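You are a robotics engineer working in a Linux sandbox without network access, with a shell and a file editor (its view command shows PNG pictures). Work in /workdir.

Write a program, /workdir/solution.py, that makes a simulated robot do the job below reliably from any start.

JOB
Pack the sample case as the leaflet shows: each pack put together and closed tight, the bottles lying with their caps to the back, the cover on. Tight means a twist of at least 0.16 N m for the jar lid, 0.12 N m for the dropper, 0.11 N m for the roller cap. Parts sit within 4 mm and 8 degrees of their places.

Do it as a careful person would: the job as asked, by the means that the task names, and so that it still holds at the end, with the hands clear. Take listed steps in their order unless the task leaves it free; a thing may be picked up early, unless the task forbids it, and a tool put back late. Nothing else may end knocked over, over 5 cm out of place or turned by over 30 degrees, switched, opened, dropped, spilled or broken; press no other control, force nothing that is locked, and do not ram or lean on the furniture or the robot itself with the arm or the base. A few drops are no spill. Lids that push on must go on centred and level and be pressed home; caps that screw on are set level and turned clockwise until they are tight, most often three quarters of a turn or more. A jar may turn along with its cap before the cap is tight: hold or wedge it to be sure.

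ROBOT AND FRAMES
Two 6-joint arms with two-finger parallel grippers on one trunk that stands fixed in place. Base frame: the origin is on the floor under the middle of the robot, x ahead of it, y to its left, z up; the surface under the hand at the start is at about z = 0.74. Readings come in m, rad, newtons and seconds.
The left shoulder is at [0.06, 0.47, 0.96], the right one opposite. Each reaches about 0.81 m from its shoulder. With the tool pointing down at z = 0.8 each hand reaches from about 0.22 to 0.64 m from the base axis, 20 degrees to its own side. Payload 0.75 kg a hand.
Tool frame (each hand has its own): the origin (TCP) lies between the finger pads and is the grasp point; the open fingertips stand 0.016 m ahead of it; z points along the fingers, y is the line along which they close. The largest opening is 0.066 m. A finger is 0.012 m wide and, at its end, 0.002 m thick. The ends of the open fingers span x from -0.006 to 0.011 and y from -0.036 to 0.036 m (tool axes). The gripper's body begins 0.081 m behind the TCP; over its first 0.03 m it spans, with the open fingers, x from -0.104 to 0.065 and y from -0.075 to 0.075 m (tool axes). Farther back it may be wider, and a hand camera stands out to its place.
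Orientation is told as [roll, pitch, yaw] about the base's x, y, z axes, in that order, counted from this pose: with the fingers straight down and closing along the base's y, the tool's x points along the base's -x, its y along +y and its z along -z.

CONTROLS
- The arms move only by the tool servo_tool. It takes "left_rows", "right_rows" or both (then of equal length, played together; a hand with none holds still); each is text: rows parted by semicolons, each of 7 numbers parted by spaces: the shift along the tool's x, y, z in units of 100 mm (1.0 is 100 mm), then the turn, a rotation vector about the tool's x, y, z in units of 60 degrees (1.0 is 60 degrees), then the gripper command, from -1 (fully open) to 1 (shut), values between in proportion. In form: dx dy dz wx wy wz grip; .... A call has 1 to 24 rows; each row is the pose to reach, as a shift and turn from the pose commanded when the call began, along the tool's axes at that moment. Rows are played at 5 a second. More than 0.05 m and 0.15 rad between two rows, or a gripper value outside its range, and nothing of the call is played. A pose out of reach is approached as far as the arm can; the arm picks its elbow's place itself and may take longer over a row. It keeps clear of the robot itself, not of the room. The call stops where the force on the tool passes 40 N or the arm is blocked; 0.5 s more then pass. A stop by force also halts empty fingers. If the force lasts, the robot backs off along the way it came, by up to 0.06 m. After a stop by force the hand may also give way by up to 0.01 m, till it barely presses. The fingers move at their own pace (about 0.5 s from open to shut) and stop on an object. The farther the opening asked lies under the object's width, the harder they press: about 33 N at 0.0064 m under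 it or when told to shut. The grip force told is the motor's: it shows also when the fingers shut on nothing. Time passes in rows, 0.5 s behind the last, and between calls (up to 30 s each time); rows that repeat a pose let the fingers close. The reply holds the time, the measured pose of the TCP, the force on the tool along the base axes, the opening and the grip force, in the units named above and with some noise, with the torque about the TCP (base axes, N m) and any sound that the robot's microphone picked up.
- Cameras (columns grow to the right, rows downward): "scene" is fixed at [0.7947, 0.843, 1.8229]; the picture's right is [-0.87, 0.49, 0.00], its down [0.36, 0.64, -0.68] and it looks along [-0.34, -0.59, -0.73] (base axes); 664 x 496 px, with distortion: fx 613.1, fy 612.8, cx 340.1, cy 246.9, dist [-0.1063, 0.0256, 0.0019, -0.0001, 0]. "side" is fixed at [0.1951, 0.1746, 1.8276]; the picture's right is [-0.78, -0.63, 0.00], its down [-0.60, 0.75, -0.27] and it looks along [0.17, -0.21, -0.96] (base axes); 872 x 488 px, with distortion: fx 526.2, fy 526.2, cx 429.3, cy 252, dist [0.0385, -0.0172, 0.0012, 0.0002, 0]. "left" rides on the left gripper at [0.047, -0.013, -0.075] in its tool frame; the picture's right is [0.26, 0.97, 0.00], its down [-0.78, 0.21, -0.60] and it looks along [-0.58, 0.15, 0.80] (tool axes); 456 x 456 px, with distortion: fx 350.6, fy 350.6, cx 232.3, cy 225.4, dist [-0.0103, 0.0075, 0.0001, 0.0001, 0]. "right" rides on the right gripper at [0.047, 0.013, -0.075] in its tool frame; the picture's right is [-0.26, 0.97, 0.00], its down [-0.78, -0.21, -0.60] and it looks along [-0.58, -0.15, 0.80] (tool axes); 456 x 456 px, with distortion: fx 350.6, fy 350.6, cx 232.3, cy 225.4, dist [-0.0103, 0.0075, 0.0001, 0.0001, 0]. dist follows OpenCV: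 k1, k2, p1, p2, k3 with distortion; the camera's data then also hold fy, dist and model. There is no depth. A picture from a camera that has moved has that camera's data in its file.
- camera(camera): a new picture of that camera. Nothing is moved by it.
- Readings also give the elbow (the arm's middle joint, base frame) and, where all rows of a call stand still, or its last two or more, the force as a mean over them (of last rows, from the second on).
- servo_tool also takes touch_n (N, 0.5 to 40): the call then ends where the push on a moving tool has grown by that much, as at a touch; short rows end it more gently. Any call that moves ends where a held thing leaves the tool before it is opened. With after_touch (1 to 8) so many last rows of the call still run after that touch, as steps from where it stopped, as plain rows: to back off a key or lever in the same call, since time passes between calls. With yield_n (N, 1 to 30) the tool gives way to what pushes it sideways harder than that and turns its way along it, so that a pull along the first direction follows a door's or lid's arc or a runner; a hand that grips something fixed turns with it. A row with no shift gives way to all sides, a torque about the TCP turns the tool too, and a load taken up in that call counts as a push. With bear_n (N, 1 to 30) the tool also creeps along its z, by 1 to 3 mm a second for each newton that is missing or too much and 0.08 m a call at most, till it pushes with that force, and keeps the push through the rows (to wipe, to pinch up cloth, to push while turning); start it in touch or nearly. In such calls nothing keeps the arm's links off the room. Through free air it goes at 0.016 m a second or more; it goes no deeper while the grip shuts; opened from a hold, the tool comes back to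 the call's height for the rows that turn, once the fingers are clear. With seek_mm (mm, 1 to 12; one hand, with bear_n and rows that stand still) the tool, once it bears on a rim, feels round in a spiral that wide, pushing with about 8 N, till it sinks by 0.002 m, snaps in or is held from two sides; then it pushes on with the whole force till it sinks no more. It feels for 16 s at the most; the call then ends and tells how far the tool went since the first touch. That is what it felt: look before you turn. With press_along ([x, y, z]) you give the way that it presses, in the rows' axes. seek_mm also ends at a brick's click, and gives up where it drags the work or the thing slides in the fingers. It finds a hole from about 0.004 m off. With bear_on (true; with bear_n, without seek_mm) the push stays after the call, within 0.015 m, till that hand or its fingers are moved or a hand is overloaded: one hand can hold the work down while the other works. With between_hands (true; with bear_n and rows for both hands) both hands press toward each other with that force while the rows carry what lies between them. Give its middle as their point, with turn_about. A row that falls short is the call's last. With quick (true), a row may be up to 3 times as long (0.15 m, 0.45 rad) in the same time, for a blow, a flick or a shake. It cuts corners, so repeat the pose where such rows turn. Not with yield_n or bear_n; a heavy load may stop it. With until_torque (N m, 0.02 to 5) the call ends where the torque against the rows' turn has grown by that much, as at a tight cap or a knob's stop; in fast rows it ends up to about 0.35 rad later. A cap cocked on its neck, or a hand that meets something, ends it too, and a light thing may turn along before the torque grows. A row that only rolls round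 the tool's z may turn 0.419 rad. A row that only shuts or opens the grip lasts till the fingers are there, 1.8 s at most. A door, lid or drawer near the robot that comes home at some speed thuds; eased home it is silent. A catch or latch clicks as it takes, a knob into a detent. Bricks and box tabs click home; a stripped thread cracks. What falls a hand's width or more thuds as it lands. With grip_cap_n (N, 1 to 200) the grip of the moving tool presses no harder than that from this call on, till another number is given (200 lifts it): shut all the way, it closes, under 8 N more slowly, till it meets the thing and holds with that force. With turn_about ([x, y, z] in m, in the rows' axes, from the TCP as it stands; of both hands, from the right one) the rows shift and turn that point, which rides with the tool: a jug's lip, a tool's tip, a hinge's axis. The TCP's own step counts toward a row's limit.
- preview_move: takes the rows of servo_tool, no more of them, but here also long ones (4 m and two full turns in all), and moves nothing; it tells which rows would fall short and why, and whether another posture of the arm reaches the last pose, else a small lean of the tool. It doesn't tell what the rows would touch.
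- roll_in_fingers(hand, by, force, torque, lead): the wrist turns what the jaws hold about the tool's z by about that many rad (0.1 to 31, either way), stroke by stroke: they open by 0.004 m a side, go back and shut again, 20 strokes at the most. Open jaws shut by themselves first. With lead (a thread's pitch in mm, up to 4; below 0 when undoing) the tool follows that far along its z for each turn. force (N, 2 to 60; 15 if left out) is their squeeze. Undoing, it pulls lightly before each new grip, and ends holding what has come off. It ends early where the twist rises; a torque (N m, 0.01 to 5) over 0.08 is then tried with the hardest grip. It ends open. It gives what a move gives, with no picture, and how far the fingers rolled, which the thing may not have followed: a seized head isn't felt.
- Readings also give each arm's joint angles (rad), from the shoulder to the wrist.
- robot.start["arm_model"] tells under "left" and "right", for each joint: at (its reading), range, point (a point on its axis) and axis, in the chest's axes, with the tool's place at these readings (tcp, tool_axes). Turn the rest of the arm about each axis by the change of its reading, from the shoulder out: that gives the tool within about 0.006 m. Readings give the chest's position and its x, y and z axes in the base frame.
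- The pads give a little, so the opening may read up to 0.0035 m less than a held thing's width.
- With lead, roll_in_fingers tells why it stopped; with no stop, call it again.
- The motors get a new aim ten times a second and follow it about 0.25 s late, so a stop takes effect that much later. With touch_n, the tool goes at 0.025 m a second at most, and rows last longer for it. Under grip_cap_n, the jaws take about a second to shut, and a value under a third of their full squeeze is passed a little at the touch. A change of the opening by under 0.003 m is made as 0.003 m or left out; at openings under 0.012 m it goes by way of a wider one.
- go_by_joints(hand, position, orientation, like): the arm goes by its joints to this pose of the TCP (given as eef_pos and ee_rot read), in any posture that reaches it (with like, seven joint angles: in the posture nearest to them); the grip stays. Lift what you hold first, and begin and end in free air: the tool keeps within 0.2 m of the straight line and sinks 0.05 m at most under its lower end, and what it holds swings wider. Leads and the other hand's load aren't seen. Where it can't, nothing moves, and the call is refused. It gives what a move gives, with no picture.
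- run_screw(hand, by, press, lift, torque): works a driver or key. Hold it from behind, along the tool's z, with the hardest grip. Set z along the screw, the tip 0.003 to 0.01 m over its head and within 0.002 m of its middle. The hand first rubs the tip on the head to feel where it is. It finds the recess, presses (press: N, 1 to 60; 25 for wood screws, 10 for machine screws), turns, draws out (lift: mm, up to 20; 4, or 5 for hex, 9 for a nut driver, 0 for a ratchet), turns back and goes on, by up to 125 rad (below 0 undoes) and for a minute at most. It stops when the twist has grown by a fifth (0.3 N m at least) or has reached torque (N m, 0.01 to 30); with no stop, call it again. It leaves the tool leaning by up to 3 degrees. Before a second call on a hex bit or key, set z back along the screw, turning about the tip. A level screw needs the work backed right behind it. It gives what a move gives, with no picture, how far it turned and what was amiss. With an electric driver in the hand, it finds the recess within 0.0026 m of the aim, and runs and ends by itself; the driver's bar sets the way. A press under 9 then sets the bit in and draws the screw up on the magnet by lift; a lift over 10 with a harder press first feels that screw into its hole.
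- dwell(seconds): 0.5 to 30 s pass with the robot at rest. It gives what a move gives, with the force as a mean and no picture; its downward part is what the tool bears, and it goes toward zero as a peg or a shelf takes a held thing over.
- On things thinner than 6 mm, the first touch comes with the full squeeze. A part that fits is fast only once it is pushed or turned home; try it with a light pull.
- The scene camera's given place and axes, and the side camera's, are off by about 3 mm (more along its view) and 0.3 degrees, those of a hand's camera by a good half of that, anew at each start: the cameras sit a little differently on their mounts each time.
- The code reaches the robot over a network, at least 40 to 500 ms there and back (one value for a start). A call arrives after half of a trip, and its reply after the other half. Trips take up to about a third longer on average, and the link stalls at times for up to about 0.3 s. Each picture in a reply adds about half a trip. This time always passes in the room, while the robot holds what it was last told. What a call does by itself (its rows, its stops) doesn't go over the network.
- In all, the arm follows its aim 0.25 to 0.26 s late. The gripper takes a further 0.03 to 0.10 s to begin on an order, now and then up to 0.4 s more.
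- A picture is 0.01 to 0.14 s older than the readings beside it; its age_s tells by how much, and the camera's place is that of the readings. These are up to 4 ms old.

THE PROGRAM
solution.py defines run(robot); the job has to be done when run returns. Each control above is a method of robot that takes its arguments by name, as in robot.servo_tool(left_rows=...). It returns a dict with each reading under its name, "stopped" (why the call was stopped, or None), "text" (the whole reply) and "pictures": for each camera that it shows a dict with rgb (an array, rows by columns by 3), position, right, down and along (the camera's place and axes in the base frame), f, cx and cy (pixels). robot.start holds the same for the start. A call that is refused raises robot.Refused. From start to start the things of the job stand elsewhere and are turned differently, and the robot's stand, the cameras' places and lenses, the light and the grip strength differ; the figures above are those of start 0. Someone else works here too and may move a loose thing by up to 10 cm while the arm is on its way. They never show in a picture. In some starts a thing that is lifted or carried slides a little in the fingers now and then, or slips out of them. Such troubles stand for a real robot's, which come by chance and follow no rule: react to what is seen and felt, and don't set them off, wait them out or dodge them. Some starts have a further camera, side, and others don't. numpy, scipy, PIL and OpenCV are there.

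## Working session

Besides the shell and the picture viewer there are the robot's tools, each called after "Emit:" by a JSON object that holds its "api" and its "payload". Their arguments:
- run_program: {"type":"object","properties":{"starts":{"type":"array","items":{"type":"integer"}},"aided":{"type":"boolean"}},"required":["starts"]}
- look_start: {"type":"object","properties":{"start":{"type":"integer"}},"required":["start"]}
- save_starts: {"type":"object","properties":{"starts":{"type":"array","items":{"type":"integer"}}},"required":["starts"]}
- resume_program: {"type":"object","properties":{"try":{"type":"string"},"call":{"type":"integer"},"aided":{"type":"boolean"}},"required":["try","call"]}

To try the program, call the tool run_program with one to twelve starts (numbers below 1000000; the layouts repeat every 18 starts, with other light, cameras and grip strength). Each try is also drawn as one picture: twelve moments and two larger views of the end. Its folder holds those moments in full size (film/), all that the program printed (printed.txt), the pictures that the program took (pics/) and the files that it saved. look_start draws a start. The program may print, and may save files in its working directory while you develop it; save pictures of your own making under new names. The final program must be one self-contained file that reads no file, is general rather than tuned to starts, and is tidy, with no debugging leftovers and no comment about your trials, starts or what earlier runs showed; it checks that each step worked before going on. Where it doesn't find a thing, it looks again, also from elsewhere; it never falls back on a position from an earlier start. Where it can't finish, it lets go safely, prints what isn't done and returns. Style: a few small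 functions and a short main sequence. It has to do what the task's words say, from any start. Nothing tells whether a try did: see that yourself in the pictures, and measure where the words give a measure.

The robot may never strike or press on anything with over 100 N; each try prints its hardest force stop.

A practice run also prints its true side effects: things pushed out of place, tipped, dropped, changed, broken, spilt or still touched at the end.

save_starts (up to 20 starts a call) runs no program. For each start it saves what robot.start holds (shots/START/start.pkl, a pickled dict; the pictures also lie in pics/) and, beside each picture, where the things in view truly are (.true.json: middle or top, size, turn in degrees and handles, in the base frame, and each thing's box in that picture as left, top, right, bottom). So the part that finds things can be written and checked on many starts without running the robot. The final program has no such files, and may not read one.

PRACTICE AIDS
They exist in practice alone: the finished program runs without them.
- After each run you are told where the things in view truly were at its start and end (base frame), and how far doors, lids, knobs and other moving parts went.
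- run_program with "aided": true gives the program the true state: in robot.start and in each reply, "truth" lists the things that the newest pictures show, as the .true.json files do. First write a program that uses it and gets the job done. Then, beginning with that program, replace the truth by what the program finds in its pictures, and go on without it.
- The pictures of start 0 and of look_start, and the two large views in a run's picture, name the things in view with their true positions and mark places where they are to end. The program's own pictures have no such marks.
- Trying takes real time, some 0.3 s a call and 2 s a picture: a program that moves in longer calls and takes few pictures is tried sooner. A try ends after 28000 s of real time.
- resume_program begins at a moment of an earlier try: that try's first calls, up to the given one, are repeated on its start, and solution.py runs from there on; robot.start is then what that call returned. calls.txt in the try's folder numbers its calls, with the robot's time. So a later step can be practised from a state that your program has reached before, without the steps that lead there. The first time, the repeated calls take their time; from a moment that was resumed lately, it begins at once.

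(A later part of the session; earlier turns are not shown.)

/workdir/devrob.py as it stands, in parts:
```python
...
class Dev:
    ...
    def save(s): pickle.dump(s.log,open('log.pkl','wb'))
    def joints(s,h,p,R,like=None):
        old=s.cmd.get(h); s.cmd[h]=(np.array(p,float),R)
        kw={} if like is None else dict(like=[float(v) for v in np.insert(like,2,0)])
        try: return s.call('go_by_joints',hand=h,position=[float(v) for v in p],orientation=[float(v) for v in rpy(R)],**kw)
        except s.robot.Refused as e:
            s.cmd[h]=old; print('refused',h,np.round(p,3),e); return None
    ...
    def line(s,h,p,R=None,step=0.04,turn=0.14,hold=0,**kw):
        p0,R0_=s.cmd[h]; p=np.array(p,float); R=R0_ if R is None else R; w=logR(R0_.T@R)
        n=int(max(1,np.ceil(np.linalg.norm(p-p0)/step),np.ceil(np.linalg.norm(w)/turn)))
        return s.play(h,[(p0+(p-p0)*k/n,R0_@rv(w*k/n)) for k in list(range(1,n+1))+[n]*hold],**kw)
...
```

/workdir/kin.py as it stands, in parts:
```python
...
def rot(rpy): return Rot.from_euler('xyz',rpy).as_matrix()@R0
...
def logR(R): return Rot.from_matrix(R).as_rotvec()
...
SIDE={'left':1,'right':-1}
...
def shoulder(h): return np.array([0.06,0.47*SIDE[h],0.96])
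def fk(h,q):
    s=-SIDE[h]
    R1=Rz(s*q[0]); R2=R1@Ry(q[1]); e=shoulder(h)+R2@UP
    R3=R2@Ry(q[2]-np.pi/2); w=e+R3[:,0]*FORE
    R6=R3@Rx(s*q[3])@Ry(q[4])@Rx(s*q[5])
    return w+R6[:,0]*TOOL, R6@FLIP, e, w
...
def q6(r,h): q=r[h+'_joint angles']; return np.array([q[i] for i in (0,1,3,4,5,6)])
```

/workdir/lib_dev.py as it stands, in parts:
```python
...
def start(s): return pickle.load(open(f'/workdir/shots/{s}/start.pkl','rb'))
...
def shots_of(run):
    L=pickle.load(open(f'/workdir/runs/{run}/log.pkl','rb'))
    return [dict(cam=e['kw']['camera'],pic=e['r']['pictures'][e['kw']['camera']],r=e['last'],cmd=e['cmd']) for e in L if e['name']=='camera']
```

View /workdir/view/a.png

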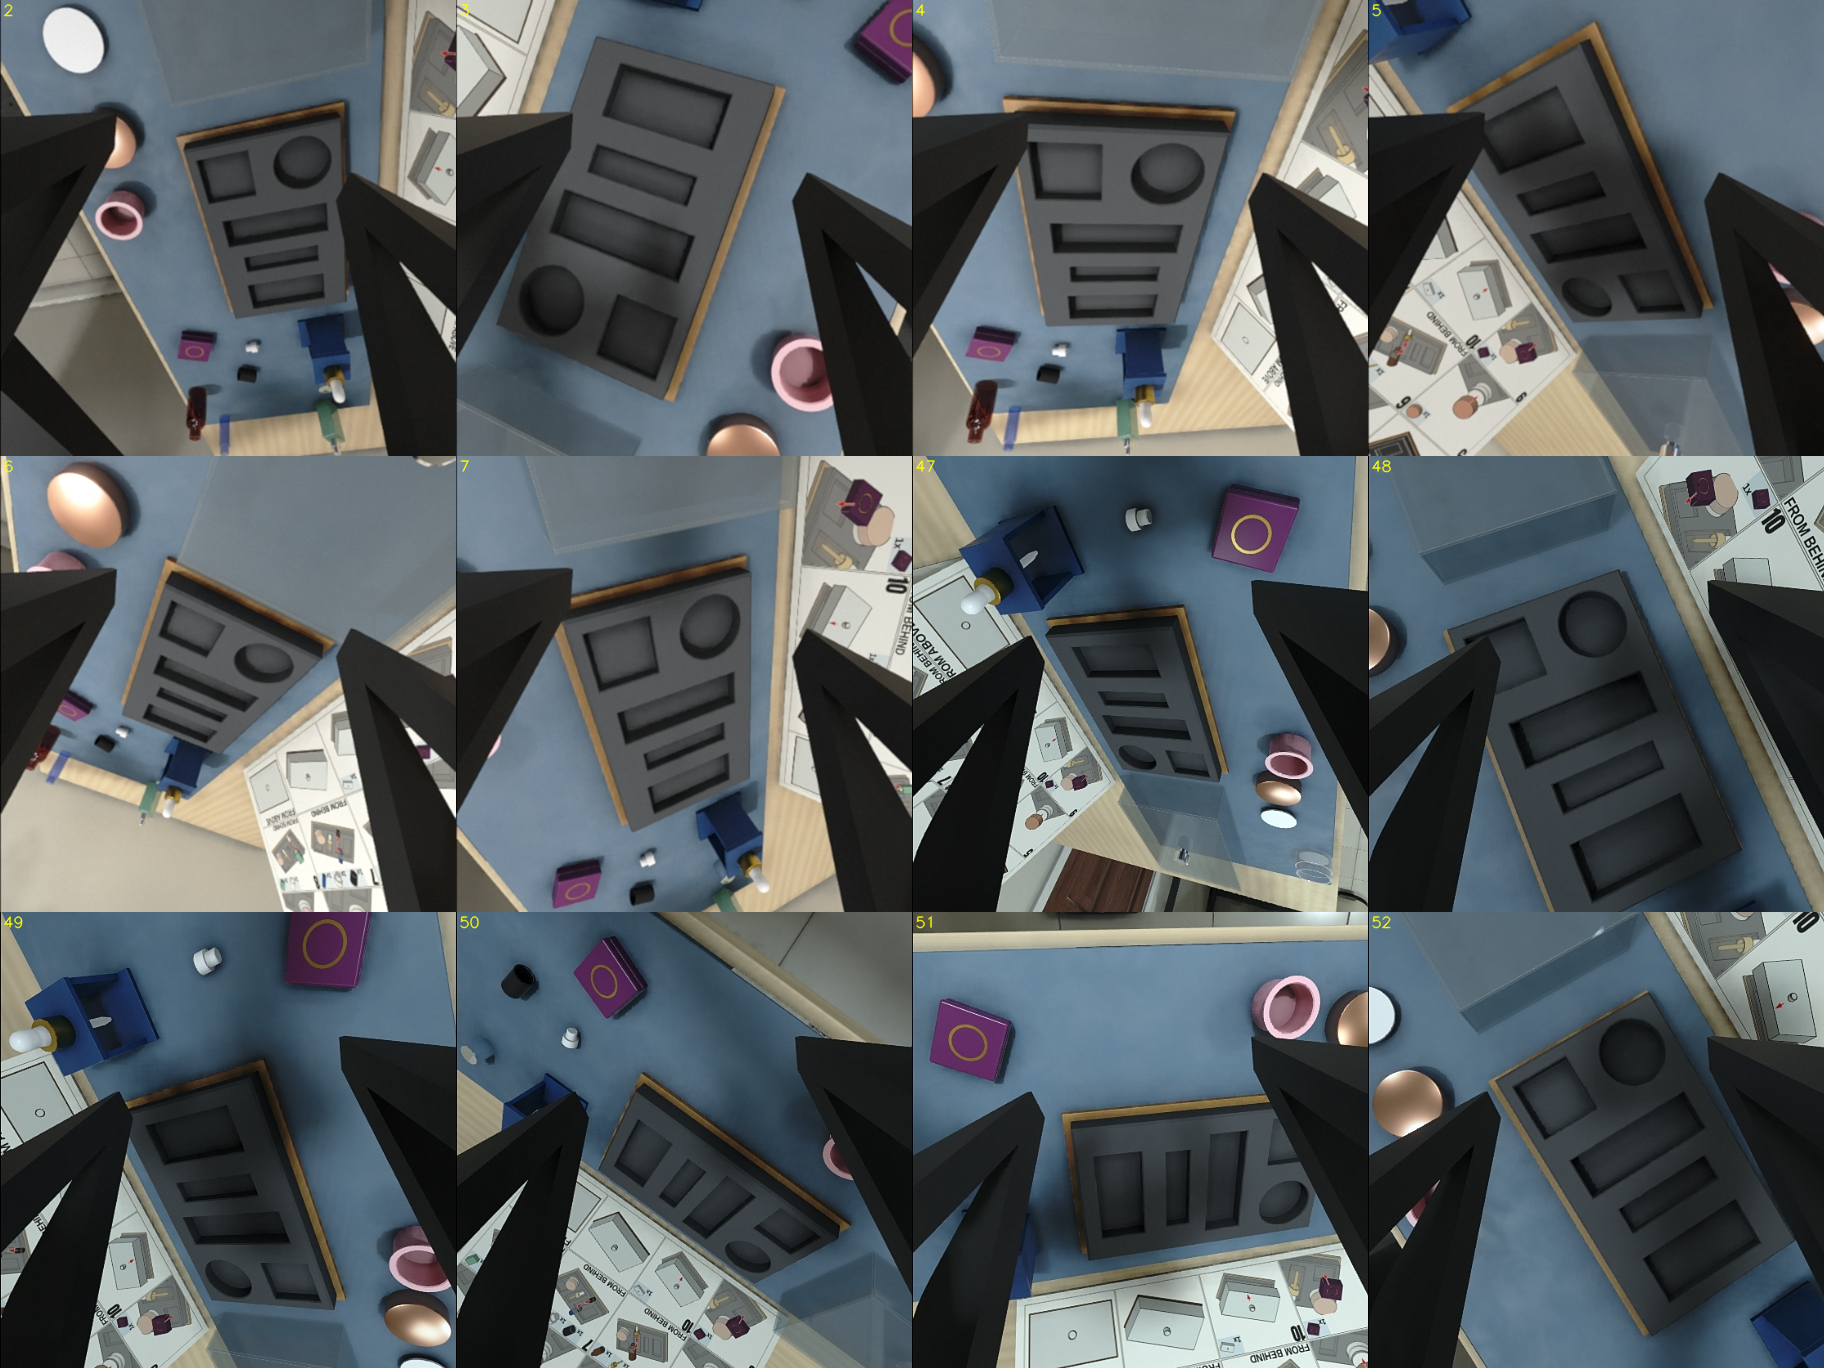

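```bash
cd /workdir; cat > sfm.py <<'E'
import sys,itertools
from lib_dev import *; from kin import *
import scipy.sparse as sp, scipy.sparse.linalg as spl
def camR(p):
    M=np.c_[p['right'],p['down'],p['along']]; u,_,v=np.linalg.svd(M); return u@v
def K(p): return np.array([[p['f'],0,p['cx']],[0,p['fy'],p['cy']],[0,0,1]])
def run(name):
    S=[s for s in shots_of(name) if s['cam'] in SIDE]
    sift=cv2.SIFT_create(1500,contrastThreshold=0.015)
    mask={}
    for h in SIDE:
        m=np.percentile([s['pic']['rgb'].max(2) for s in S if s['cam']==h],85,axis=0)
        mask[h]=cv2.erode((m>60).astype(np.uint8),np.ones((11,11)))
    F=[]
    for s in S:
        g=cv2.cvtColor(s['pic']['rgb'],cv2.COLOR_RGB2GRAY)
        sift=cv2.SIFT_create(1500,contrastThreshold=0.02,enable_precise_upscale=True)
        k,d=sift.detectAndCompute(g,mask[s['cam']])
        d=np.sqrt(d/d.sum(1,keepdims=True))
        sz=np.array([a.size for a in k]); ok=sz<9
        uv=np.array([a.pt for a in k])[ok]; d=d[ok]
        F.append((cv2.undistortPoints(uv[:,None],K(s['pic']),s['pic']['dist'])[:,0],d))
    Rs=np.array([camR(s['pic']) for s in S]); Cs=np.array([s['pic']['position'] for s in S])
    par={}
    def find(a):
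        while par.setdefault(a,a)!=a: par[a]=par[par[a]]; a=par[a]
        return a
    for i,j in itertools.combinations(range(len(S)),2):
        D=F[i][1]@F[j][1].T; b=D.argmax(1); s2=np.sort(D,1)[:,-2:]; dd=np.sqrt(np.maximum(2-2*s2,1e-9))
        ok=np.where((dd[:,1]<0.75*dd[:,0])&(D.argmax(0)[b]==np.arange(len(b))))[0]
        if len(ok)<10: continue
        a=np.c_[F[i][0][ok],np.ones(len(ok))]@Rs[i].T; c=np.c_[F[j][0][b[ok]],np.ones(len(ok))]@Rs[j].T
        n=np.cross(a,c); dist=np.abs(n@(Cs[j]-Cs[i]))/np.linalg.norm(n,axis=1)
        ok=ok[dist<0.08]
        if len(ok)<10: continue
        E,m=cv2.findEssentialMat(F[i][0][ok],F[j][0][b[ok]],np.eye(3),cv2.RANSAC,0.999,1/350)
        if m is None or m.sum()<10: continue
        for a in ok[m[:,0]>0]: par[find((i,a))]=find((j,b[a]))
    tr={}
    for a in par: tr.setdefault(find(a),[]).append(a)
    obs=[];X=[]
    for t in tr.values():
        ids=[a[0] for a in t]; t=[a for a in t if ids.count(a[0])==1]
        if len(t)<3: continue
        A=np.zeros((3,3));B=np.zeros(3)
        for i,a in t:
            v=Rs[i]@np.r_[F[i][0][a],1]; v/=np.linalg.norm(v); P=np.eye(3)-np.outer(v,v); A+=P; B+=P@Cs[i]
        if np.linalg.eigvalsh(A)[0]<0.02: continue
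        x=np.linalg.solve(A,B)
        if not(0.2<x[0]<1.1 and abs(x[1])<0.6 and 0.68<x[2]<1.1): continue
        for i,a in t: obs.append((i,len(X),*F[i][0][a]))
        X.append(x)
    obs=np.array(obs); X=np.array(X); ci=obs[:,0].astype(int); pi=obs[:,1].astype(int); uv=obs[:,2:]
    print(len(X),len(obs),np.bincount(ci,minlength=len(S)))
    R_,C_=Rs.copy(),Cs.copy(); n=len(S)
    for it in range(40):
        sc=max(0.5,20*0.8**it)
        P=np.einsum('nji,nj->ni',Rs[ci],X[pi]-Cs[ci]); z=np.maximum(P[:,2],0.05)
        r=(P[:,:2]/z[:,None]-uv)*350; w=1/np.sqrt(1+(r**2).sum(1)/sc**2)**(1 if it<20 else 2)
        Jp=np.zeros((len(P),2,3)); Jp[:,0,0]=Jp[:,1,1]=350/z; Jp[:,:,2]=-350*P[:,:2]/z[:,None]**2
        JX=np.einsum('nab,ncb->nac',Jp,Rs[ci]); Jr=np.cross(JX,(X[pi]-Cs[ci])[:,None])
        J=np.concatenate([-JX,Jr,JX],2)*w[:,None,None]
        col=np.c_[ci[:,None]*6+np.arange(6),6*n+pi[:,None]*3+np.arange(3)]
        J=sp.csr_matrix((J.ravel(),np.repeat(col,2,0).ravel(),np.arange(2*len(P)+1)*9),shape=(2*len(P),6*n+3*len(X)))
        pw=np.r_[np.tile([0.3/0.02]*3+[0.3/0.1]*3,n),np.ones(3*len(X))*3]
        pr=np.r_[np.c_[Cs-C_,[logR(a@b.T) for a,b in zip(Rs,R_)]].ravel(),np.zeros(3*len(X))]
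        H=(J.T@J+sp.diags(pw**2)).tocsr(); g=J.T@(r*w[:,None]).ravel()+pw**2*pr
        Hpp=H[6*n:,6*n:].tobsr((3,3)); Hi=sp.bsr_matrix((np.linalg.inv(Hpp.data),Hpp.indices,Hpp.indptr)); W=H[:6*n,6*n:]
        Sm=(H[:6*n,:6*n]-W@Hi@W.T).toarray(); dc=-np.linalg.solve(Sm,g[:6*n]-W@(Hi@g[6*n:])); dx=-Hi@(g[6*n:]+W.T@dc)
        dc=dc.reshape(n,6); Cs=Cs+dc[:,:3]; Rs=np.array([rv(a[3:])@R for a,R in zip(dc,Rs)]); X=X+dx.reshape(-1,3)
    e=np.linalg.norm(r,axis=1); print('med',np.median(e),(e<1).mean()); good=np.bincount(ci,e<1,minlength=n); print(good)
    pickle.dump(dict(Rs=Rs,Cs=Cs,R0=R_,C0=C_,X=X,good=good,ptgood=np.bincount(pi,e<1),mask=mask),open(f'runs/{name}/sfm.pkl','wb'))
    for i in range(0,n,3): print(i,good[i],((Cs[i]-C_[i])*1000).round(1),np.degrees(logR(R_[i].T@Rs[i])).round(2),q6(S[i]['r'],S[i]['cam']).round(1))
if __name__=='__main__': run(sys.argv[1])
E
time python3 sfm.py 004_start0
```

```text
1255 10449 [112  39 130 184 183 139  79 129 166  43 154 157  63 173 181  76  98 235
  27 226 230 284  90 134 218  72 186 214  93 237  17  87 152 210 231 189
 278 198 160 176 126  83 244 184  76  96  79  92 136  88  50   0  66 108
 116 112  52  77 125  87 115  80  94  41  84 132  35 105  20  14  49  37
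  36  51  28 139 106 117 138 104 126 118  66  40  47  84 154  72  81  89]
med 0.377570359320946 0.6345104794717198
[ 68.  15.  80. 136. 118.  83.  31.  64. 113.  27.  97. 104.  33. 111.
 115.  51.  60. 176.  13. 153. 164. 214.  37.  82. 160.  33. 124. 156.
  48. 172.   9.  39.  92. 154. 173. 132. 202. 139. 106. 104.  77.  49.
 179. 133.  48.  51.  36.  52.  88.  56.  23.   0.  30.  55.  63.  71.
  28.  45.  85.  54.  69.  40.  39.  23.  34.  88.  17.  70.  10.   5.
  25.  22.  14.  26.  13.  96.  70.  81. 100.  58.  78.  65.  34.  20.
  25.  51. 109.  43.  47.  47.]
0 68.0 [-1.1 -0.8  0. ] [-0.11 -0.37  0.51] [ 0.5  0.7  0.7 -0.   1.7 -1.5]
3 136.0 [2.4 3.4 1.8] [0.2  0.35 0.96] [ 1.   1.   0.5 -0.2  1.3  1.9]
6 31.0 [-6.3  7.  -4.7] [ 1.12 -0.39  0.56] [0.7 0.7 0.8 0.2 1.  2.7]
9 27.0 [ 0.   2.1 -1.2] [-0.19 -0.48  0.19] [0.6 0.6 1.4 0.9 0.5 1.8]
12 33.0 [ 1.1  3.7 -0.4] [-0.01  0.09  0.7 ] [0.6 0.8 0.7 0.4 1.2 2. ]
15 51.0 [ 1.7 -0.4  1.1] [ 0.06 -0.46  0.18] [ 0.6  0.3  1.7  0.   1.  -1.1]
18 13.0 [-0.6  3.  -0.8] [-0.14 -0.27  0.45] [0.6 0.9 0.7 0.5 1.4 1.7]
21 214.0 [2.9 1.4 1.3] [ 0.49 -0.26  0.46] [ 1.   0.4  1.2 -0.1  1.4  0.6]
24 160.0 [ 2.2 -0.1  1.1] [ 0.39 -0.11  0.26] [ 1.   0.3  1.6 -0.1  1.1  0.4]
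27 156.0 [2.7 0.8 0.8] [ 0.23 -0.17  0.28] [ 0.9  0.3  1.7 -0.1  0.8  0.2]
30 9.0 [ 3.9 -0.4  0.8] [ 0.03 -1.38  0.4 ] [ 0.9  0.9  0.7 -0.5  1.6 -1.2]
33 154.0 [ 2.2  2.4 -0.2] [ 0.24 -0.17  0.44] [0.9 0.6 1.1 0.2 1.3 0.8]
36 202.0 [2.4 0.3 2.4] [0.15 0.02 0.21] [0.8 0.1 1.8 0.4 0.9 0.4]
39 104.0 [-0.9  1.1 -2.3] [-0.27 -0.49  0.35] [0.6 0.6 1.  0.5 1.1 1.5]
42 179.0 [2.1 2.9 0.2] [ 0.1  -0.09  0.4 ] [0.8 0.5 1.4 0.2 0.9 0.9]
45 51.0 [ 0.3 -2.6 -1.2] [ 0.18  0.5  -0.14] [ 0.8  0.1  1.9 -0.3  0.9 -0.6]
48 88.0 [-1.  -1.4  2.1] [ 0.06  0.04 -0.49] [ 1.2  0.7  0.9 -0.3  1.8  0.4]
51 0.0 [0. 0. 0.] [0. 0. 0.] [0.6 0.9 0.8 0.5 0.9 1.9]
54 63.0 [ 6.8 -1.3 20.6] [ 2.27 -0.77 -0.65] [1.1 0.5 1.3 0.  1.  1. ]
57 45.0 [ 0.8  2.4 -0.3] [-0.45  0.02 -0.51] [ 1.1  0.6  1.1 -0.1  1.1  2. ]
60 69.0 [-0.2 -1.6 -0.1] [ 0.36  0.14 -0.6 ] [0.6 0.7 0.6 0.5 1.9 0.3]
63 23.0 [-1.4  2.7 -1.1] [-0.31  0.31 -0.7 ] [0.7 0.7 1.  0.6 0.9 2.1]
66 17.0 [-1.1 -1.9 -1.2] [ 0.24  0.13 -0.26] [ 0.9  0.2  1.9 -0.5  0.8 -0.5]
69 5.0 [-50.2   3.7   2.2] [ 3.55  8.49 -2.36] [0.6 0.7 1.1 0.6 0.9 2.2]
72 14.0 [-1.4 -2.3  0.1] [ 0.22  0.21 -0.2 ] [ 0.7  0.4  1.3 -0.2  1.4 -1.1]
75 96.0 [-0.6 -1.3 -1. ] [ 0.51  0.61 -0.33] [ 0.6  0.4  1.5  0.3  1.1 -0.2]
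78 100.0 [-1.4 -1.7 -0.4] [ 0.37  0.44 -0.31] [ 0.6  0.5  1.2  0.2  1.3 -0.4]
81 65.0 [-0.4  2.8 -0.6] [-0.45 -0.08 -0.49] [1.  0.7 0.7 0.1 1.3 1.5]
84 25.0 [ 1.  -3.2 -1.6] [ 0.06  0.76 -0.12] [ 0.7  0.3  1.6 -0.   0.9 -0.8]
87 43.0 [3.6 0.3 0.7] [-0.36  0.39  0.06] [ 1.   0.6  1.  -0.6  1.  -2.7]
real	0m24.220s
user	0m44.020s
sys	0m0.407s
```

```bash
cd /workdir; python3 sfm.py 004_start9 | tail -32;  python3 -c "
from sfm import *
for name in ['004_start0','004_start9']:
  S=[s for s in shots_of(name) if s['cam'] in SIDE]
  for h in SIDE:
    A=[];B=[]
    for s in S:
        if s['cam']!=h: continue
        R=rot(s['r'][h+'_ee_rot']); p=np.array(s['r'][h+'_eef_pos'])
        A.append(R.T@(s['pic']['position']-p)); B.append(R.T@camR(s['pic']))
    m=Rot.from_matrix(B).mean().as_matrix()
    print(h,np.mean(A,0).round(5),np.std(A,0).round(5),m.T.round(5).tolist(),np.std([logR(m.T@b) for b in B],0).round(5))
"
```

```text
  67.  39.  44.   4.  18.  51.   9.  55.  71.  64.  20.   0.  18.  33.
  55. 113.   8.   5.  60. 125.]
0 228.0 [-1.7  1.3 -4.8] [-1.66 -0.33  0.89] [0.7 0.4 1.  0.5 1.6 0.9]
3 18.0 [-6.2 -0.4 -2.8] [-0.14 -2.09  1.3 ] [1.  0.4 1.6 0.1 0.4 2.5]
6 154.0 [-1.1  2.1  1.8] [-0.55 -1.5   0.71] [ 1.2  0.7  1.  -0.3  1.2  2.1]
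9 102.0 [-2.9 -3.7  0.8] [ 0.36 -0.32  2.1 ] [ 0.9  0.2  1.8 -0.5  0.9 -0.8]
12 201.0 [ 0.4  2.4 -0.5] [-1.1  -1.11  0.73] [ 1.1  0.7  0.9 -0.1  1.3  1.6]
15 39.0 [-5.   0.9 -2.8] [-0.56 -2.02  1.14] [0.8 0.3 1.6 0.2 0.6 2.3]
18 30.0 [-1.1  0.2 -3.4] [-0.69  0.4   1.39] [ 0.9  0.6  1.   0.1  1.7 -0.1]
21 3.0 [-7.5  8.   8.6] [-0.12 -3.29  3.09] [0.7 0.4 1.8 1.1 0.3 1.6]
24 90.0 [-1.5 -0.  -6.5] [-1.86 -0.28  0.67] [0.9 0.8 0.7 0.3 1.7 0.9]
27 70.0 [ 0.4 -4.3  0.1] [-1.1  -0.42  1.48] [ 1.4  0.3  1.7 -0.5  1.3  0.5]
30 106.0 [-5.1 -0.7 -7.5] [-2.11 -1.22  0.58] [0.8 0.5 1.1 0.5 1.4 1.3]
33 51.0 [-0.6 -0.5 -3.7] [-0.76  0.42  1.39] [ 1.   0.7  1.  -0.2  1.6 -0.2]
36 178.0 [ 1.1 -0.9 -3. ] [-1.54 -0.56  0.64] [ 1.3  0.8  0.8 -0.1  1.6  1.2]
39 82.0 [-4.9  2.6 -7.1] [-1.66 -1.6   1.  ] [0.7 0.6 1.1 0.6 1.2 1.4]
42 10.0 [-1.9  2.1 -5.3] [-1.44 -0.77  1.34] [0.6 0.6 1.3 0.9 1.  1.3]
45 10.0 [  3.8 -12.1  25.9] [1.43 2.25 2.81] [ 0.7  0.3  1.6  0.   1.  -1.4]
48 73.0 [ 6.6 -0.9  4.2] [1.67 1.19 0.27] [ 0.8  0.6  0.9  0.2  1.7 -0.3]
51 62.0 [ 5.5 -1.6  5. ] [1.39 1.11 0.56] [ 1.   0.4  1.5 -0.2  1.3 -0.3]
54 51.0 [ 2.7 -0.3  1.2] [ 1.13 -0.3  -0.92] [0.8 0.7 0.7 0.5 2.  0.7]
57 47.0 [ 6.3 -5.   4.9] [ 2.38 -0.31 -0.73] [0.9 0.7 1.2 0.4 1.1 0.8]
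60 36.0 [ 6.6 -0.5  5.4] [1.91 0.86 0.4 ] [ 0.7  0.5  1.2  0.4  1.6 -0.2]
63 35.0 [ 7.  -1.9  2.1] [0.51 1.35 1.61] [ 0.7  0.1  2.  -0.   0.6 -1. ]
66 6.0 [-26.2  -3.4 -15.9] [-3.16 -0.43  7.62] [ 0.7  0.4  1.5 -0.1  1.2 -1.3]
69 56.0 [ 6.  -3.4  1.3] [0.96 0.79 0.98] [ 1.  -0.   2.1 -0.4  0.9 -0.3]
72 44.0 [ 0.8 -1.  -0.8] [ 0.98 -0.3  -0.8 ] [0.9 0.8 0.9 0.2 1.3 1.1]
75 51.0 [ 5.4 -1.4  6. ] [1.32 1.08 0.49] [ 1.1  0.4  1.6 -0.4  1.4 -0.2]
78 71.0 [  4.3 -11.8   4.2] [ 0.84  0.87 -0.84] [ 1.4  0.6  1.1 -0.3  1.7  0.6]
81 0.0 [0. 0. 0.] [0. 0. 0.] [0.7 0.6 1.4 0.5 0.7 1.9]
84 55.0 [6.5 0.5 3.6] [1.05 1.35 0.82] [ 0.5  0.3  1.4  0.3  1.6 -0.8]
87 5.0 [-30.7  27.2   4. ] [-4.05  2.24  0.17] [0.6 0.7 0.7 0.7 1.5 1.8]
left [ 0.04735 -0.01264 -0.07527] [0.00034 0.00049 0.0002 ] [[0.25659, 0.96652, 0.0006], [-0.77567, 0.2063, -0.59647], [-0.57662, 0.15258, 0.80264]] [0.00134 0.00143 0.00079]
right [ 0.04757  0.01266 -0.07655] [0.00036 0.00055 0.00022] [[-0.25609, 0.96665, 0.00012], [-0.77607, -0.20553, -0.59622], [-0.57631, -0.15278, 0.80282]] [0.00169 0.00129 0.00098]
left [ 0.04731 -0.01254 -0.07534] [0.00028 0.00044 0.00016] [[0.25689, 0.96644, 0.00028], [-0.77541, 0.20628, -0.59681], [-0.57684, 0.1531, 0.80238]] [0.00067 0.00086 0.00067]
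right [ 0.04749  0.01277 -0.07626] [0.00051 0.00041 0.00031] [[-0.25493, 0.96696, 0.00022], [-0.77592, -0.20442, -0.59679], [-0.57703, -0.15231, 0.8024]] [0.00067 0.00066 0.0008 ]
```

```bash
cd /workdir; cat > fitkin.py <<'E'
from sfm import *
from scipy.optimize import least_squares
MR={'left':np.array([[0.2566,0.9665,0],[-0.7756,0.2059,-0.5967],[-0.5767,0.1531,0.8025]]).T}
MR['right']=np.diag([1,-1,1])@MR['left']@np.diag([-1,1,1])
for h in MR: u,_,v=np.linalg.svd(MR[h]); MR[h]=u@v
MP={'left':np.array([0.0474,-0.0126,-0.0753]),'right':np.array([0.0475,0.0127,-0.0764])}
def axes(h,q):
    s=-SIDE[h]
    R1=Rz(s*q[0]); R2=R1@Ry(q[1]); e=shoulder(h)+R2@UP
    R3=R2@Ry(q[2]-np.pi/2); w=e+R3[:,0]*FORE; R4=R3@Rx(s*q[3]); R5=R4@Ry(q[4])
    return np.array([[0,0,s],R1[:,1],R1[:,1],s*R3[:,0],R4[:,1],s*R5[:,0]]),np.array([shoulder(h),shoulder(h),e,w,w,w])
def grav(h,q):
    A,P=axes(h,q); p,R,e,w=fk(h,q)
    ms=[(0.79,(shoulder(h)+e)/2+0.2*(e-shoulder(h)),1),(0.74,(e+w)/2,2),(0.9,w+R@[-0.01,0,0.08],5)]
    return np.array([sum(m*np.cross(c-P[j],[0,0,-9.81])@A[j] for m,c,k in ms if k>=j) for j in range(6)])
def data(name):
    S=[s for s in shots_of(name) if s['cam'] in SIDE]; D=pickle.load(open(f'runs/{name}/sfm.pkl','rb')); out=[]
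    for i,s in enumerate(S):
        if D['good'][i]<45: continue
        h=s['cam']; R=D['R0'][i]@MR[h].T; p=D['C0'][i]-R@MP[h]; q0=q6(s['r'],h)
        q=min(ik(h,p,R),key=lambda a:np.abs(a-q0).sum())
        qc=min(ik(h,*s['cmd'][h]),key=lambda a:np.abs(a-q0).sum())
        out.append((h,q,qc,grav(h,q),D['Rs'][i],D['Cs'][i],q0))
    return out
if __name__=='__main__':
  np.set_printoptions(suppress=True,linewidth=200)
  for name in ['004_start0','004_start9']:
    D=data(name)
    for mode in ['off','off+flex','off+flex+sign','off+flex+dir']:
        def res(x,full=False):
            r=[]
            for h,q,qc,g,R,C,q0 in D:
                a=x[7+24*(h=='right'):][:24]
                dq=a[:6].copy()
                if 'flex' in mode: dq+=a[12:18]*g
                if 'sign' in mode: dq+=a[18:24]*np.tanh(g/0.05)
                if 'dir' in mode: dq+=a[18:24]*np.tanh((qc-q)/0.003)
                p,Rt,_,_=fk(h,q+dq)
                Rc=Rt@MR[h]@rv(a[9:12]); Cc=p+Rt@(MP[h]+a[6:9])
                c0=np.array([.6,0,.8]); Rg=rv(x[3:6]); C2=c0+x[:3]+(1+x[6])*Rg@(C-c0); R2=Rg@R
                dr=logR(R2@Rc.T)
                r.append(np.r_[(C2-Cc)*1000,np.degrees(dr)*5])
            if full: return np.array(r)
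            return np.r_[np.ravel(r),x*10]
        s=least_squares(res,np.zeros(55),loss='soft_l1')
        r=res(s.x,True); print(name,mode,len(D),'rms mm',np.sqrt((r[:,:3]**2).mean(0)).round(2),'deg',(np.sqrt((r[:,3:]**2).mean(0))/5).round(3),'gauge',(s.x[:7]*1000).round(1))
        for k in (0,1):
            a=s.x[7+24*k:][:24]; print('   off',np.degrees(a[:6]).round(2),'mount',(a[6:9]*1000).round(1),np.degrees(a[9:12]).round(2),'flex',np.degrees(a[12:18]).round(2),'sg',np.degrees(a[18:]).round(2))
    print('cmd-q vs gravity');
    for h,q,qc,g,R,C,q0 in D[:14]: print(((q-qc)*1000).round(0),g.round(2),((q-q0)*1000).round(1))
E
python3 fitkin.py
```

```text
004_start0 off 60 rms mm [1.23 0.67 2.77] deg [0.07  0.345 0.088] gauge [ 1.2 -2.9  0.8 -6.7 -4.2 -1.8  3.5]
   off [-0.17 -0.11 -0.01  0.41 -0.05 -0.42] mount [-1.2  0.7  0.8] [-0.05 -0.17  0.4 ] flex [ 0.  0. -0.  0. -0.  0.] sg [ 0. -0. -0. -0. -0.  0.]
   off [-0.08  0.1  -0.21 -0.38  0.73 -0.23] mount [ 2.5  0.8 -0.9] [-0.22  0.16 -0.16] flex [0. 0. 0. 0. 0. 0.] sg [0. 0. 0. 0. 0. 0.]
004_start0 off+flex 60 rms mm [1.24 0.65 2.78] deg [0.07  0.346 0.089] gauge [ 1.2 -3.  -0.1 -6.2 -4.1 -2.1  3.3]
   off [-0.17 -0.04  0.37  0.41 -0.09 -0.43] mount [-1.3  0.8  1.3] [-0.06 -0.17  0.41] flex [-0.   -0.   -0.11  0.23  0.29 -0.21] sg [ 0. -0.  0. -0.  0. -0.]
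   off [-0.1   0.21 -0.89 -0.37  0.59 -0.22] mount [ 2.5  0.7 -0.9] [-0.21  0.16 -0.16] flex [ 0.   -0.01  0.22 -0.09 -0.4  -3.25] sg [0. 0. 0. 0. 0. 0.]
004_start0 off+flex+sign 60 rms mm [1.25 0.65 2.77] deg [0.07  0.344 0.091] gauge [ 1.3 -3.  -0.2 -6.1 -4.1 -2.1  3.3]
   off [-0.17 -0.01  0.23  0.41 -0.12 -0.43] mount [-1.4  0.8  1.4] [-0.06 -0.17  0.41] flex [-0.   -0.   -0.13  0.15  0.16 -0.35] sg [ 0.   -0.01  0.23  0.02  0.05  0.  ]
   off [-0.11  0.1  -0.45 -0.37  0.55 -0.22] mount [ 2.5  0.7 -0.9] [-0.19  0.16 -0.16] flex [-0.   -0.01  0.23 -0.22 -0.09  0.89] sg [-0.    0.1  -0.45  0.02 -0.07 -0.27]
004_start0 off+flex+dir 60 rms mm [1.24 0.63 2.75] deg [0.083 0.344 0.089] gauge [ 1.2 -3.1 -0.2 -6.3 -3.8 -2.1  3.7]
   off [-0.17 -0.35  0.24  0.39 -0.13 -0.44] mount [-1.1  0.7  0.9] [-0.06 -0.18  0.41] flex [ 0.    0.01 -0.07 -0.14  0.38 -0.74] sg [-0.04 -0.28  0.05 -0.09  0.06 -0.  ]
   off [-0.11  0.45 -1.13 -0.36  0.59 -0.22] mount [ 2.7  0.8 -1.1] [-0.19  0.16 -0.16] flex [-0.   -0.01  0.28 -0.14 -0.53 -3.05] sg [-0.01  0.2  -0.   -0.03 -0.05  0.  ]
cmd-q vs gravity
[-1.  7. 11.  1. -1.  3.] [ 0.    8.84  3.7  -0.06  0.01 -0.  ] [ 0.8 -1.   1.2  1.6  1.3  0.6]
[ 3.  6. 14.  1. -5.  2.] [ 0.    8.76  3.82 -0.11  0.13 -0.01] [ 0.5  0.3  0.1  1.9  1.6 -0.1]
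[ -1.   1.  28.   3. -12.  -0.] [0.   9.91 3.91 0.23 0.18 0.03] [ 0.2 -4.3  6.5  0.5 -2.5  1.9]
[ 4. 40.  5. -7.  1.  4.] [ 0.    7.96  3.66 -0.3   0.02  0.01] [ 0.8 -1.6  1.6  2.2 -0.6 -0.2]
[-2. 42. -0. 10.  8. -5.] [ 0.    7.52  3.77  0.13  0.22 -0.03] [ 2.3 -1.   0.9  3.6 -0.2 -0.8]
[ 1. 46.  4.  2.  5. -3.] [ 0.    8.52  4.09 -0.1   0.36  0.03] [ 1.1 -3.6  4.1  0.9 -0.4 -0.5]
[-3.  8. 14. -1. -1.  2.] [ 0.    9.38  3.88 -0.18  0.15  0.03] [-0.3 -0.2  2.8  0.8 -1.9  1.2]
[-2.  7. 20.  6. -9.  1.] [ 0.    8.47  3.72  0.07  0.   -0.01] [ 1.2 -1.3  0.8  2.   0.4  2. ]
[ 4.  7. -2. -4.  8.  8.] [ 0.    8.67  3.78 -0.16  0.05  0.  ] [ 0.8 -1.   0.6  2.4  1.3  1.3]
[ 1. 44. -5.  6.  1.  9.] [ 0.    7.23  3.48  0.3  -0.01 -0.04] [-0.2 -0.7 -0.6  1.5  0.3 -0.4]
[ 3. 11.  6. -6.  5.  2.] [ 0.    9.29  4.04 -0.36  0.27  0.02] [ 0.9 -3.4  7.   1.7 -3.3 -1. ]
[-0. 38. -0. -1.  5.  7.] [ 0.    6.56  3.69 -0.1   0.2  -0.02] [ 0.7 -1.6  0.4  3.7  1.5 -0.9]
[ 4.  7.  9. -8.  1.  5.] [ 0.    7.61  3.62 -0.31  0.03 -0.02] [ 0.3 -0.8  0.6  1.6  1.1 -0.9]
[-1. 12.  5. -2.  1. -2.] [ 0.    9.39  3.76 -0.26  0.05  0.03] [ 0.3  2.2 -2.9  2.1  0.4  0.8]
004_start9 off 52 rms mm [1.75 1.82 2.82] deg [0.14 0.38 0.21] gauge [ -0.9  -9.9   1.    1.2  -2.1 -24.4   2.2]
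   off [ 0.91  0.24 -0.3  -1.53 -0.29 -0.72] mount [-1.6  1.2  0.3] [-0.13 -0.41  0.58] flex [ 0. -0.  0.  0.  0.  0.] sg [-0. -0. -0. -0. -0.  0.]
   off [-0.53 -0.26  0.1   0.71  1.39  0.22] mount [ 0.8 -0.8 -1.5] [0.13 0.22 0.45] flex [0. 0. 0. 0. 0. 0.] sg [0. 0. 0. 0. 0. 0.]
004_start9 off+flex 52 rms mm [1.74 1.8  2.76] deg [0.137 0.362 0.207] gauge [ -1.7  -9.8  -1.1   2.5   0.3 -24.3   2.2]
   off [ 0.93  0.31 -0.59 -1.46 -0.28 -0.71] mount [-1.7  1.1  0.8] [-0.1  -0.41  0.57] flex [ 0.   -0.    0.09  0.6  -0.    0.99] sg [-0.  0. -0. -0. -0.  0.]
   off [-0.53 -0.71 -0.98  0.77  1.26  0.2 ] mount [ 0.8 -0.8 -0.3] [0.17 0.32 0.49] flex [ 0.    0.05  0.34  0.72  0.19 -2.11] sg [0. 0. 0. 0. 0. 0.]
004_start9 off+flex+sign 52 rms mm [1.74 1.8  2.76] deg [0.133 0.365 0.208] gauge [ -1.6  -9.9  -1.2   2.6   0.2 -24.5   2.3]
   off [ 0.93  0.17 -0.28 -1.46 -0.28 -0.71] mount [-1.8  1.2  0.9] [-0.11 -0.41  0.57] flex [ 0.   -0.    0.08  0.21 -0.23  0.52] sg [-0.    0.17 -0.28  0.09  0.04  0.03]
   off [-0.54 -0.35 -0.53  0.77  1.21  0.2 ] mount [ 0.8 -0.9 -0.3] [0.17 0.31 0.49] flex [0.   0.05 0.37 1.08 0.26 0.18] sg [ 0.   -0.35 -0.53 -0.07 -0.02 -0.18]
004_start9 off+flex+dir 52 rms mm [1.74 1.83 2.73] deg [0.13  0.358 0.199] gauge [ -1.9 -10.   -0.3   1.9  -0.1 -24.7   1.5]
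   off [ 0.94  0.33 -0.2  -1.45 -0.23 -0.71] mount [-2.   1.2  1. ] [-0.11 -0.41  0.57] flex [ 0.   -0.   -0.02  0.55 -0.08  1.14] sg [ 0.02  0.07 -0.04 -0.01 -0.03  0.03]
   off [-0.52 -0.84 -1.71  0.76  1.33  0.22] mount [ 0.8 -0.7 -0.3] [0.24 0.28 0.48] flex [-0.    0.06  0.52  0.36 -0.18 -0.59] sg [-0.01 -0.05 -0.01 -0.12 -0.09 -0.05]
cmd-q vs gravity
[-1.  2. 17. -8. -7. -6.] [ 0.    7.78  3.83 -0.26  0.1   0.03] [-0.8 -2.3  2.4 -1.5 -1.8  1.6]
[-0.  7. 13.  5. -4.  2.] [ 0.    8.76  3.64  0.27 -0.05 -0.02] [ 0.5  0.6 -0.3  1.   0.8  3.1]
[-2.  3. 19.  1. -5.  9.] [0.   9.47 3.85 0.23 0.11 0.03] [ 1.4 -2.9  6.  -1.6  0.6  2.8]
[ 4. 43. -4. -5.  7.  7.] [ 0.    7.23  3.58 -0.09  0.12 -0.01] [ 1.  -2.  -1.  -0.4  0.7  2.5]
[-3.  4. 18.  7. -0. -8.] [0.   8.93 3.83 0.25 0.12 0.03] [ 1.4 -1.9  4.4 -2.7 -0.7  3.9]
[ 3. 33.  5. -4. -0. -1.] [ 0.    6.06  3.5  -0.28  0.03  0.01] [-0.5 -2.6  2.  -0.1 -1.6  1.1]
[-2.  5. 13.  7. -8. -0.] [ 0.    9.1   3.52  0.35 -0.19 -0.04] [ 1.   0.3 -2.4  0.6  0.7  0.4]
[ 3. 38. -1.  1.  6.  1.] [ 0.    6.07  3.6   0.17  0.16 -0.04] [ 1.7 -1.7  0.8 -1.   0.2  2.7]
[-2.  9.  7.  0. -2. -3.] [ 0.    8.56  3.68  0.04 -0.06 -0.  ] [-0.4  0.3 -0.4  0.   0.1  2.3]
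[-2.  5. 15.  4. -3.  2.] [0.   9.01 3.9  0.13 0.16 0.02] [ 0.3 -2.7  3.2 -1.5 -0.8  3.1]
[ 3. 48.  1. -8.  8. -3.] [ 0.    8.81  4.02 -0.21  0.25  0.02] [ 0.2 -3.3  6.1 -1.  -1.4  0.5]
[ 4.  6. 11. -2. -3.  3.] [ 0.    8.84  3.63 -0.15 -0.1   0.02] [ 0.8 -0.7  2.3  1.1 -1.2  1.5]
[ 2.  4. 14. -0. -5.  6.] [ 0.    7.72  3.74 -0.09  0.02  0.01] [ 0.5 -2.3  0.8  0.5 -1.   1.1]
[-4.  5. 15. -4.  3. -8.] [ 0.    9.13  3.84 -0.22  0.12  0.02] [-0.6 -4.3  7.  -0.8 -2.3 -0.7]
```

```bash
cd /workdir; cat > rect.py <<'E'
from sfm import *
def rectify(pic,R,C,x0,x1,y0,y1,z,res):
    X,Y=np.meshgrid(np.arange(x1,x0,-res),np.arange(y1,y0,-res),indexing='ij')
    P=(np.stack([X,Y,np.full_like(X,z)],-1)-C)@R
    uv=cv2.projectPoints(P.reshape(-1,3),np.zeros(3),np.zeros(3),K(pic),pic['dist'])[0].reshape(X.shape+(2,)).astype(np.float32)
    return cv2.remap(pic['rgb'],uv[...,0],uv[...,1],cv2.INTER_CUBIC)
if __name__=='__main__':
    name='004_start0'; S=[s for s in shots_of(name) if s['cam'] in SIDE]; D=pickle.load(open(f'runs/{name}/sfm.pkl','rb'))
    ids=[i for i in range(90) if D['good'][i]>45]
    out=[]
    for z in (0.776,0.756):
        st=[rectify(S[i]['pic'],D['Rs'][i],D['Cs'][i],0.447,0.647,-0.13,0.17,z,0.00025) for i in ids]
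        out.append(gam(np.median(st,0)))
    im=np.vstack(out)
    for k in range(0,1200,40): cv2.line(im,(k,0),(k,8),(255,255,0),1)
    Image.fromarray(im).save('view/a.png')
E
python3 rect.py
```

```text
(no output)
```

View /workdir/view/a.png

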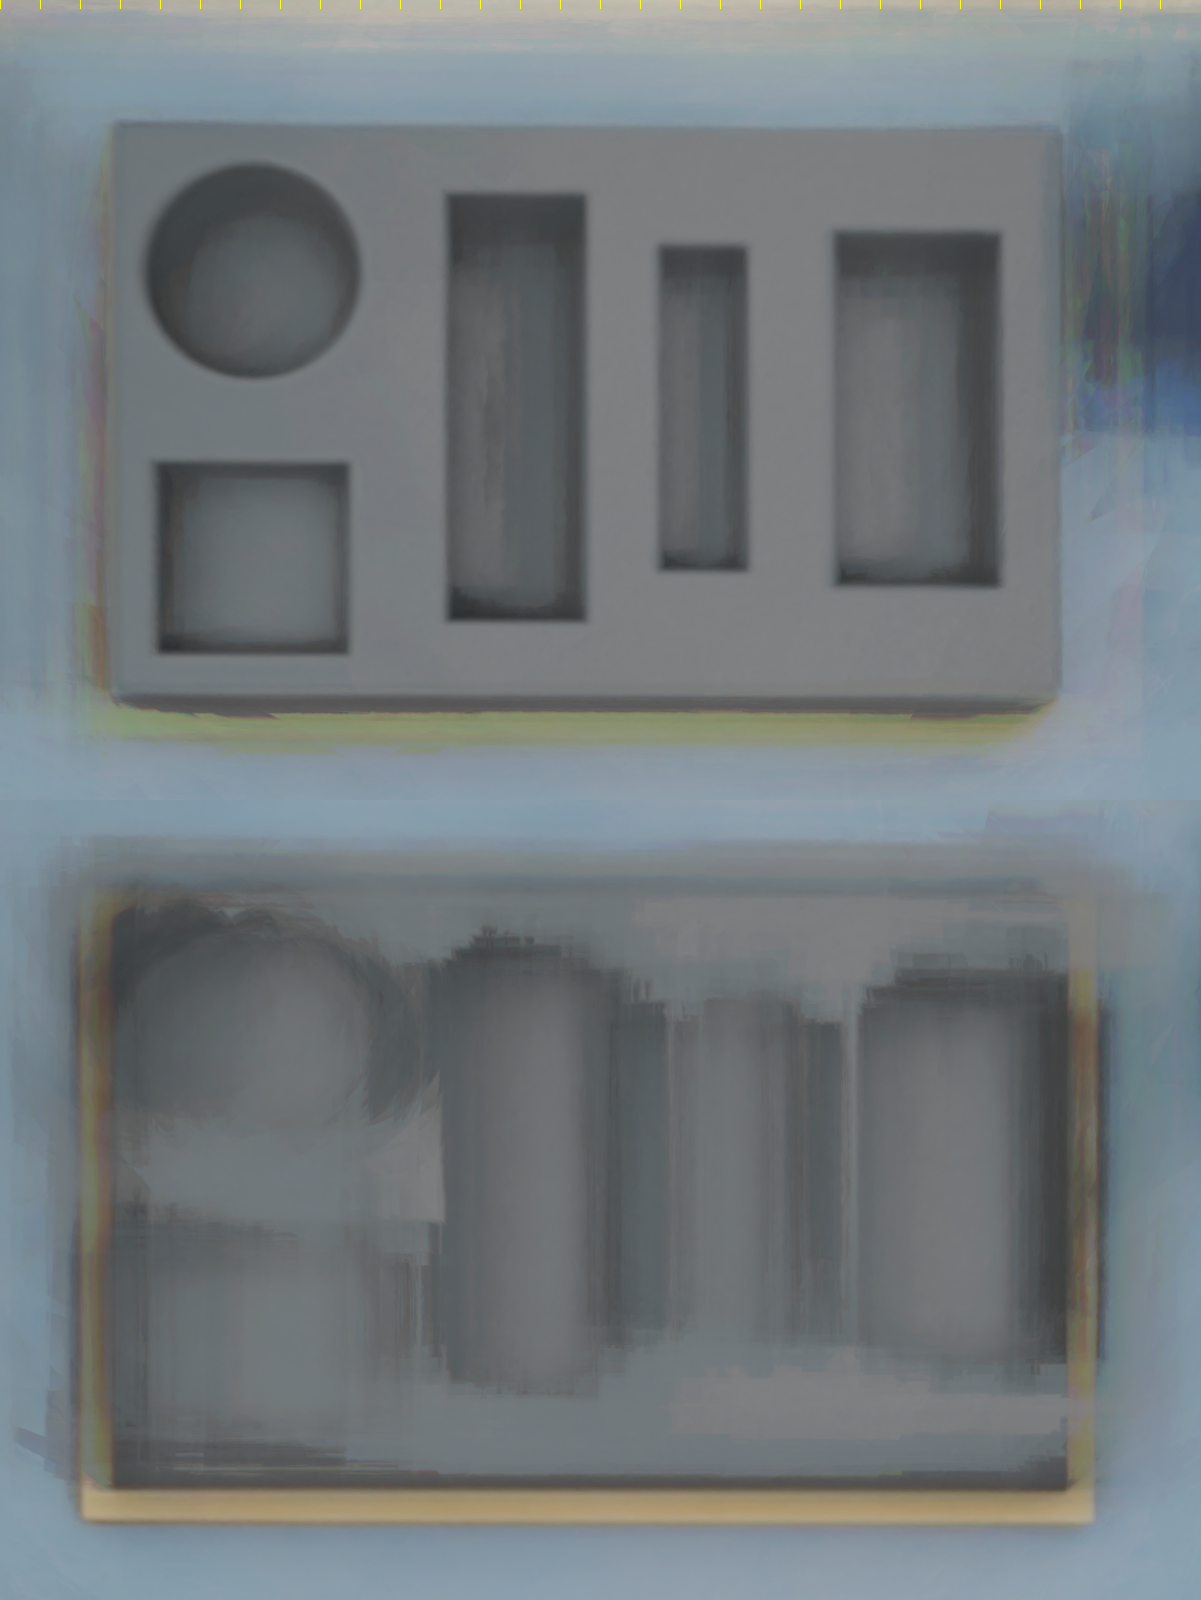

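```bash
cd /workdir; cat > t1.py <<'E'
from fitkin import *
import kin
np.set_printoptions(suppress=True,linewidth=200)
for name in ['004_start0','004_start9']:
  S=[s for s in shots_of(name) if s['cam'] in SIDE]
  for h in SIDE:
    ss=[s for s in S if s['cam']==h]
    A=[];B=[];C=[]
    for s in ss:
        q=q6(s['r'],h); p,R,_,_=fk(h,q)
        Rr=rot(s['r'][h+'_ee_rot']); pr=np.array(s['r'][h+'_eef_pos'])
        Rc=camR(s['pic'])@MR[h].T; pc=s['pic']['position']-Rc@MP[h]
        A.append(np.r_[R.T@(pr-p),logR(R.T@Rr)]); B.append(np.r_[R.T@(pc-p),logR(R.T@Rc)]); C.append(np.r_[R.T@(pc-pr),logR(Rr.T@Rc)])
    for n,a in (('read-fk',A),('cam-fk',B),('cam-read',C)): print(name,h,n,(np.mean(a,0)*1000).round(2),(np.std(a,0)*1000).round(2))
for s in range(0,18,4):
    d=start(s)
    for h in SIDE:
        m=d['arm_model'][h]; R=np.array(m['tool_axes']).T; p=np.array(m['tcp'])+d['chest position']; pic=d['pictures'][h]
        print(s,h,(R.T@(pic['position']-p)*1000).round(2),(logR(MR[h].T@R.T@camR(pic))*1000).round(2),(1000*(p-d[h+'_eef_pos'])).round(2),(1000*(fk(h,np.delete(m['at'],2))[0]-p)).round(2), pic['f'],pic['cx'],pic['dist'][:2])
E
python3 t1.py
```

```text
004_start0 left read-fk [-0.07  0.06 -0.26  0.06 -0.5  -0.6 ] [0.33 0.25 0.29 0.74 1.02 0.94]
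004_start0 left cam-fk [-0.11 -0.03 -0.21  0.7  -0.39 -0.6 ] [0.54 0.64 0.37 1.39 1.54 0.83]
004_start0 left cam-read [-0.04 -0.09  0.04  0.65  0.11  0.  ] [0.43 0.59 0.21 1.33 1.51 0.64]
004_start0 right read-fk [-0.11 -0.07 -0.25  0.14 -0.97  0.74] [0.32 0.3  0.32 0.98 1.   1.  ]
004_start0 right cam-fk [ 0.   -0.08 -0.37  0.11 -0.39  0.22] [0.48 0.72 0.35 1.62 1.7  0.83]
004_start0 right cam-read [ 0.11 -0.01 -0.12 -0.03  0.59 -0.52] [0.36 0.63 0.24 1.55 1.53 0.86]
004_start9 left read-fk [-0.12  0.09 -0.32 -0.12 -0.94 -0.87] [0.28 0.32 0.34 1.36 0.98 0.98]
004_start9 left cam-fk [-0.23  0.15 -0.36  0.11 -1.17 -1.18] [0.28 0.56 0.38 1.16 0.8  0.87]
004_start9 left cam-read [-0.11  0.06 -0.04  0.23 -0.23 -0.31] [0.28 0.41 0.16 0.85 0.67 0.67]
004_start9 right read-fk [-0.06 -0.05 -0.21  0.19 -0.96  1.  ] [0.27 0.3  0.36 1.09 1.12 0.92]
004_start9 right cam-fk [-0.09  0.08 -0.07  0.44 -1.03 -0.73] [0.53 0.52 0.5  0.84 0.88 0.63]
004_start9 right cam-read [-0.04  0.14  0.13  0.25 -0.07 -1.72] [0.52 0.41 0.31 0.82 0.66 0.64]
0 left [ 47.54 -12.63 -75.03] [ 1.95 -1.13 -0.21] [-0.1 -0.2  0.1] [ 0.03 -0.04 -0.34] 350.6 232.3 [-0.0103  0.0075]
0 right [ 47.69  12.55 -76.32] [ 1.28 -0.61 -1.71] [0.  0.  0.2] [ 0.07  0.02 -0.4 ] 350.6 232.3 [-0.0103  0.0075]
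4 left [ 47.34 -12.95 -75.47] [-0.17 -2.44  0.29] [ 0.1 -0.2 -0.3] [-0.02 -0.01 -0.05] 350.6 232.3 [-0.0103  0.0075]
4 right [ 47.59  12.07 -76.62] [-0.74 -1.37 -0.42] [-0.2 -0.2 -0.2] [-0.04  0.08  0.03] 350.6 232.3 [-0.0103  0.0075]
8 left [ 46.72 -12.55 -75.39] [-1.75 -1.69 -0.92] [-0.1  0.   0.2] [-0.11  0.1  -0.24] 350.6 232.3 [-0.0103  0.0075]
8 right [ 46.59  12.17 -76.59] [-2.22 -0.07 -1.39] [ 0.3 -0.2  0. ] [-0.15  0.08 -0.25] 350.6 232.3 [-0.0103  0.0075]
12 left [ 46.81 -13.02 -75.56] [-1.86 -0.75 -0.05] [-0.1  0.   0. ] [ 0.02  0.08 -0.19] 350.6 232.3 [-0.0103  0.0075]
12 right [ 47.01  11.93 -76.52] [-1.82  1.07 -0.35] [-0.2 -0.2  0.1] [ 0.08  0.09 -0.27] 350.6 232.3 [-0.0103  0.0075]
16 left [ 46.95 -12.34 -75.15] [-0.22 -0.73  0.27] [-0.3  0.2  0.2] [ 0.13 -0.08 -0.29] 350.6 232.3 [-0.0103  0.0075]
16 right [ 46.59  12.88 -76.04] [-0.17  0.11 -0.74] [-0.1  0.2 -0.1] [ 0.1  -0.12 -0.28] 350.6 232.3 [-0.0103  0.0075]
```

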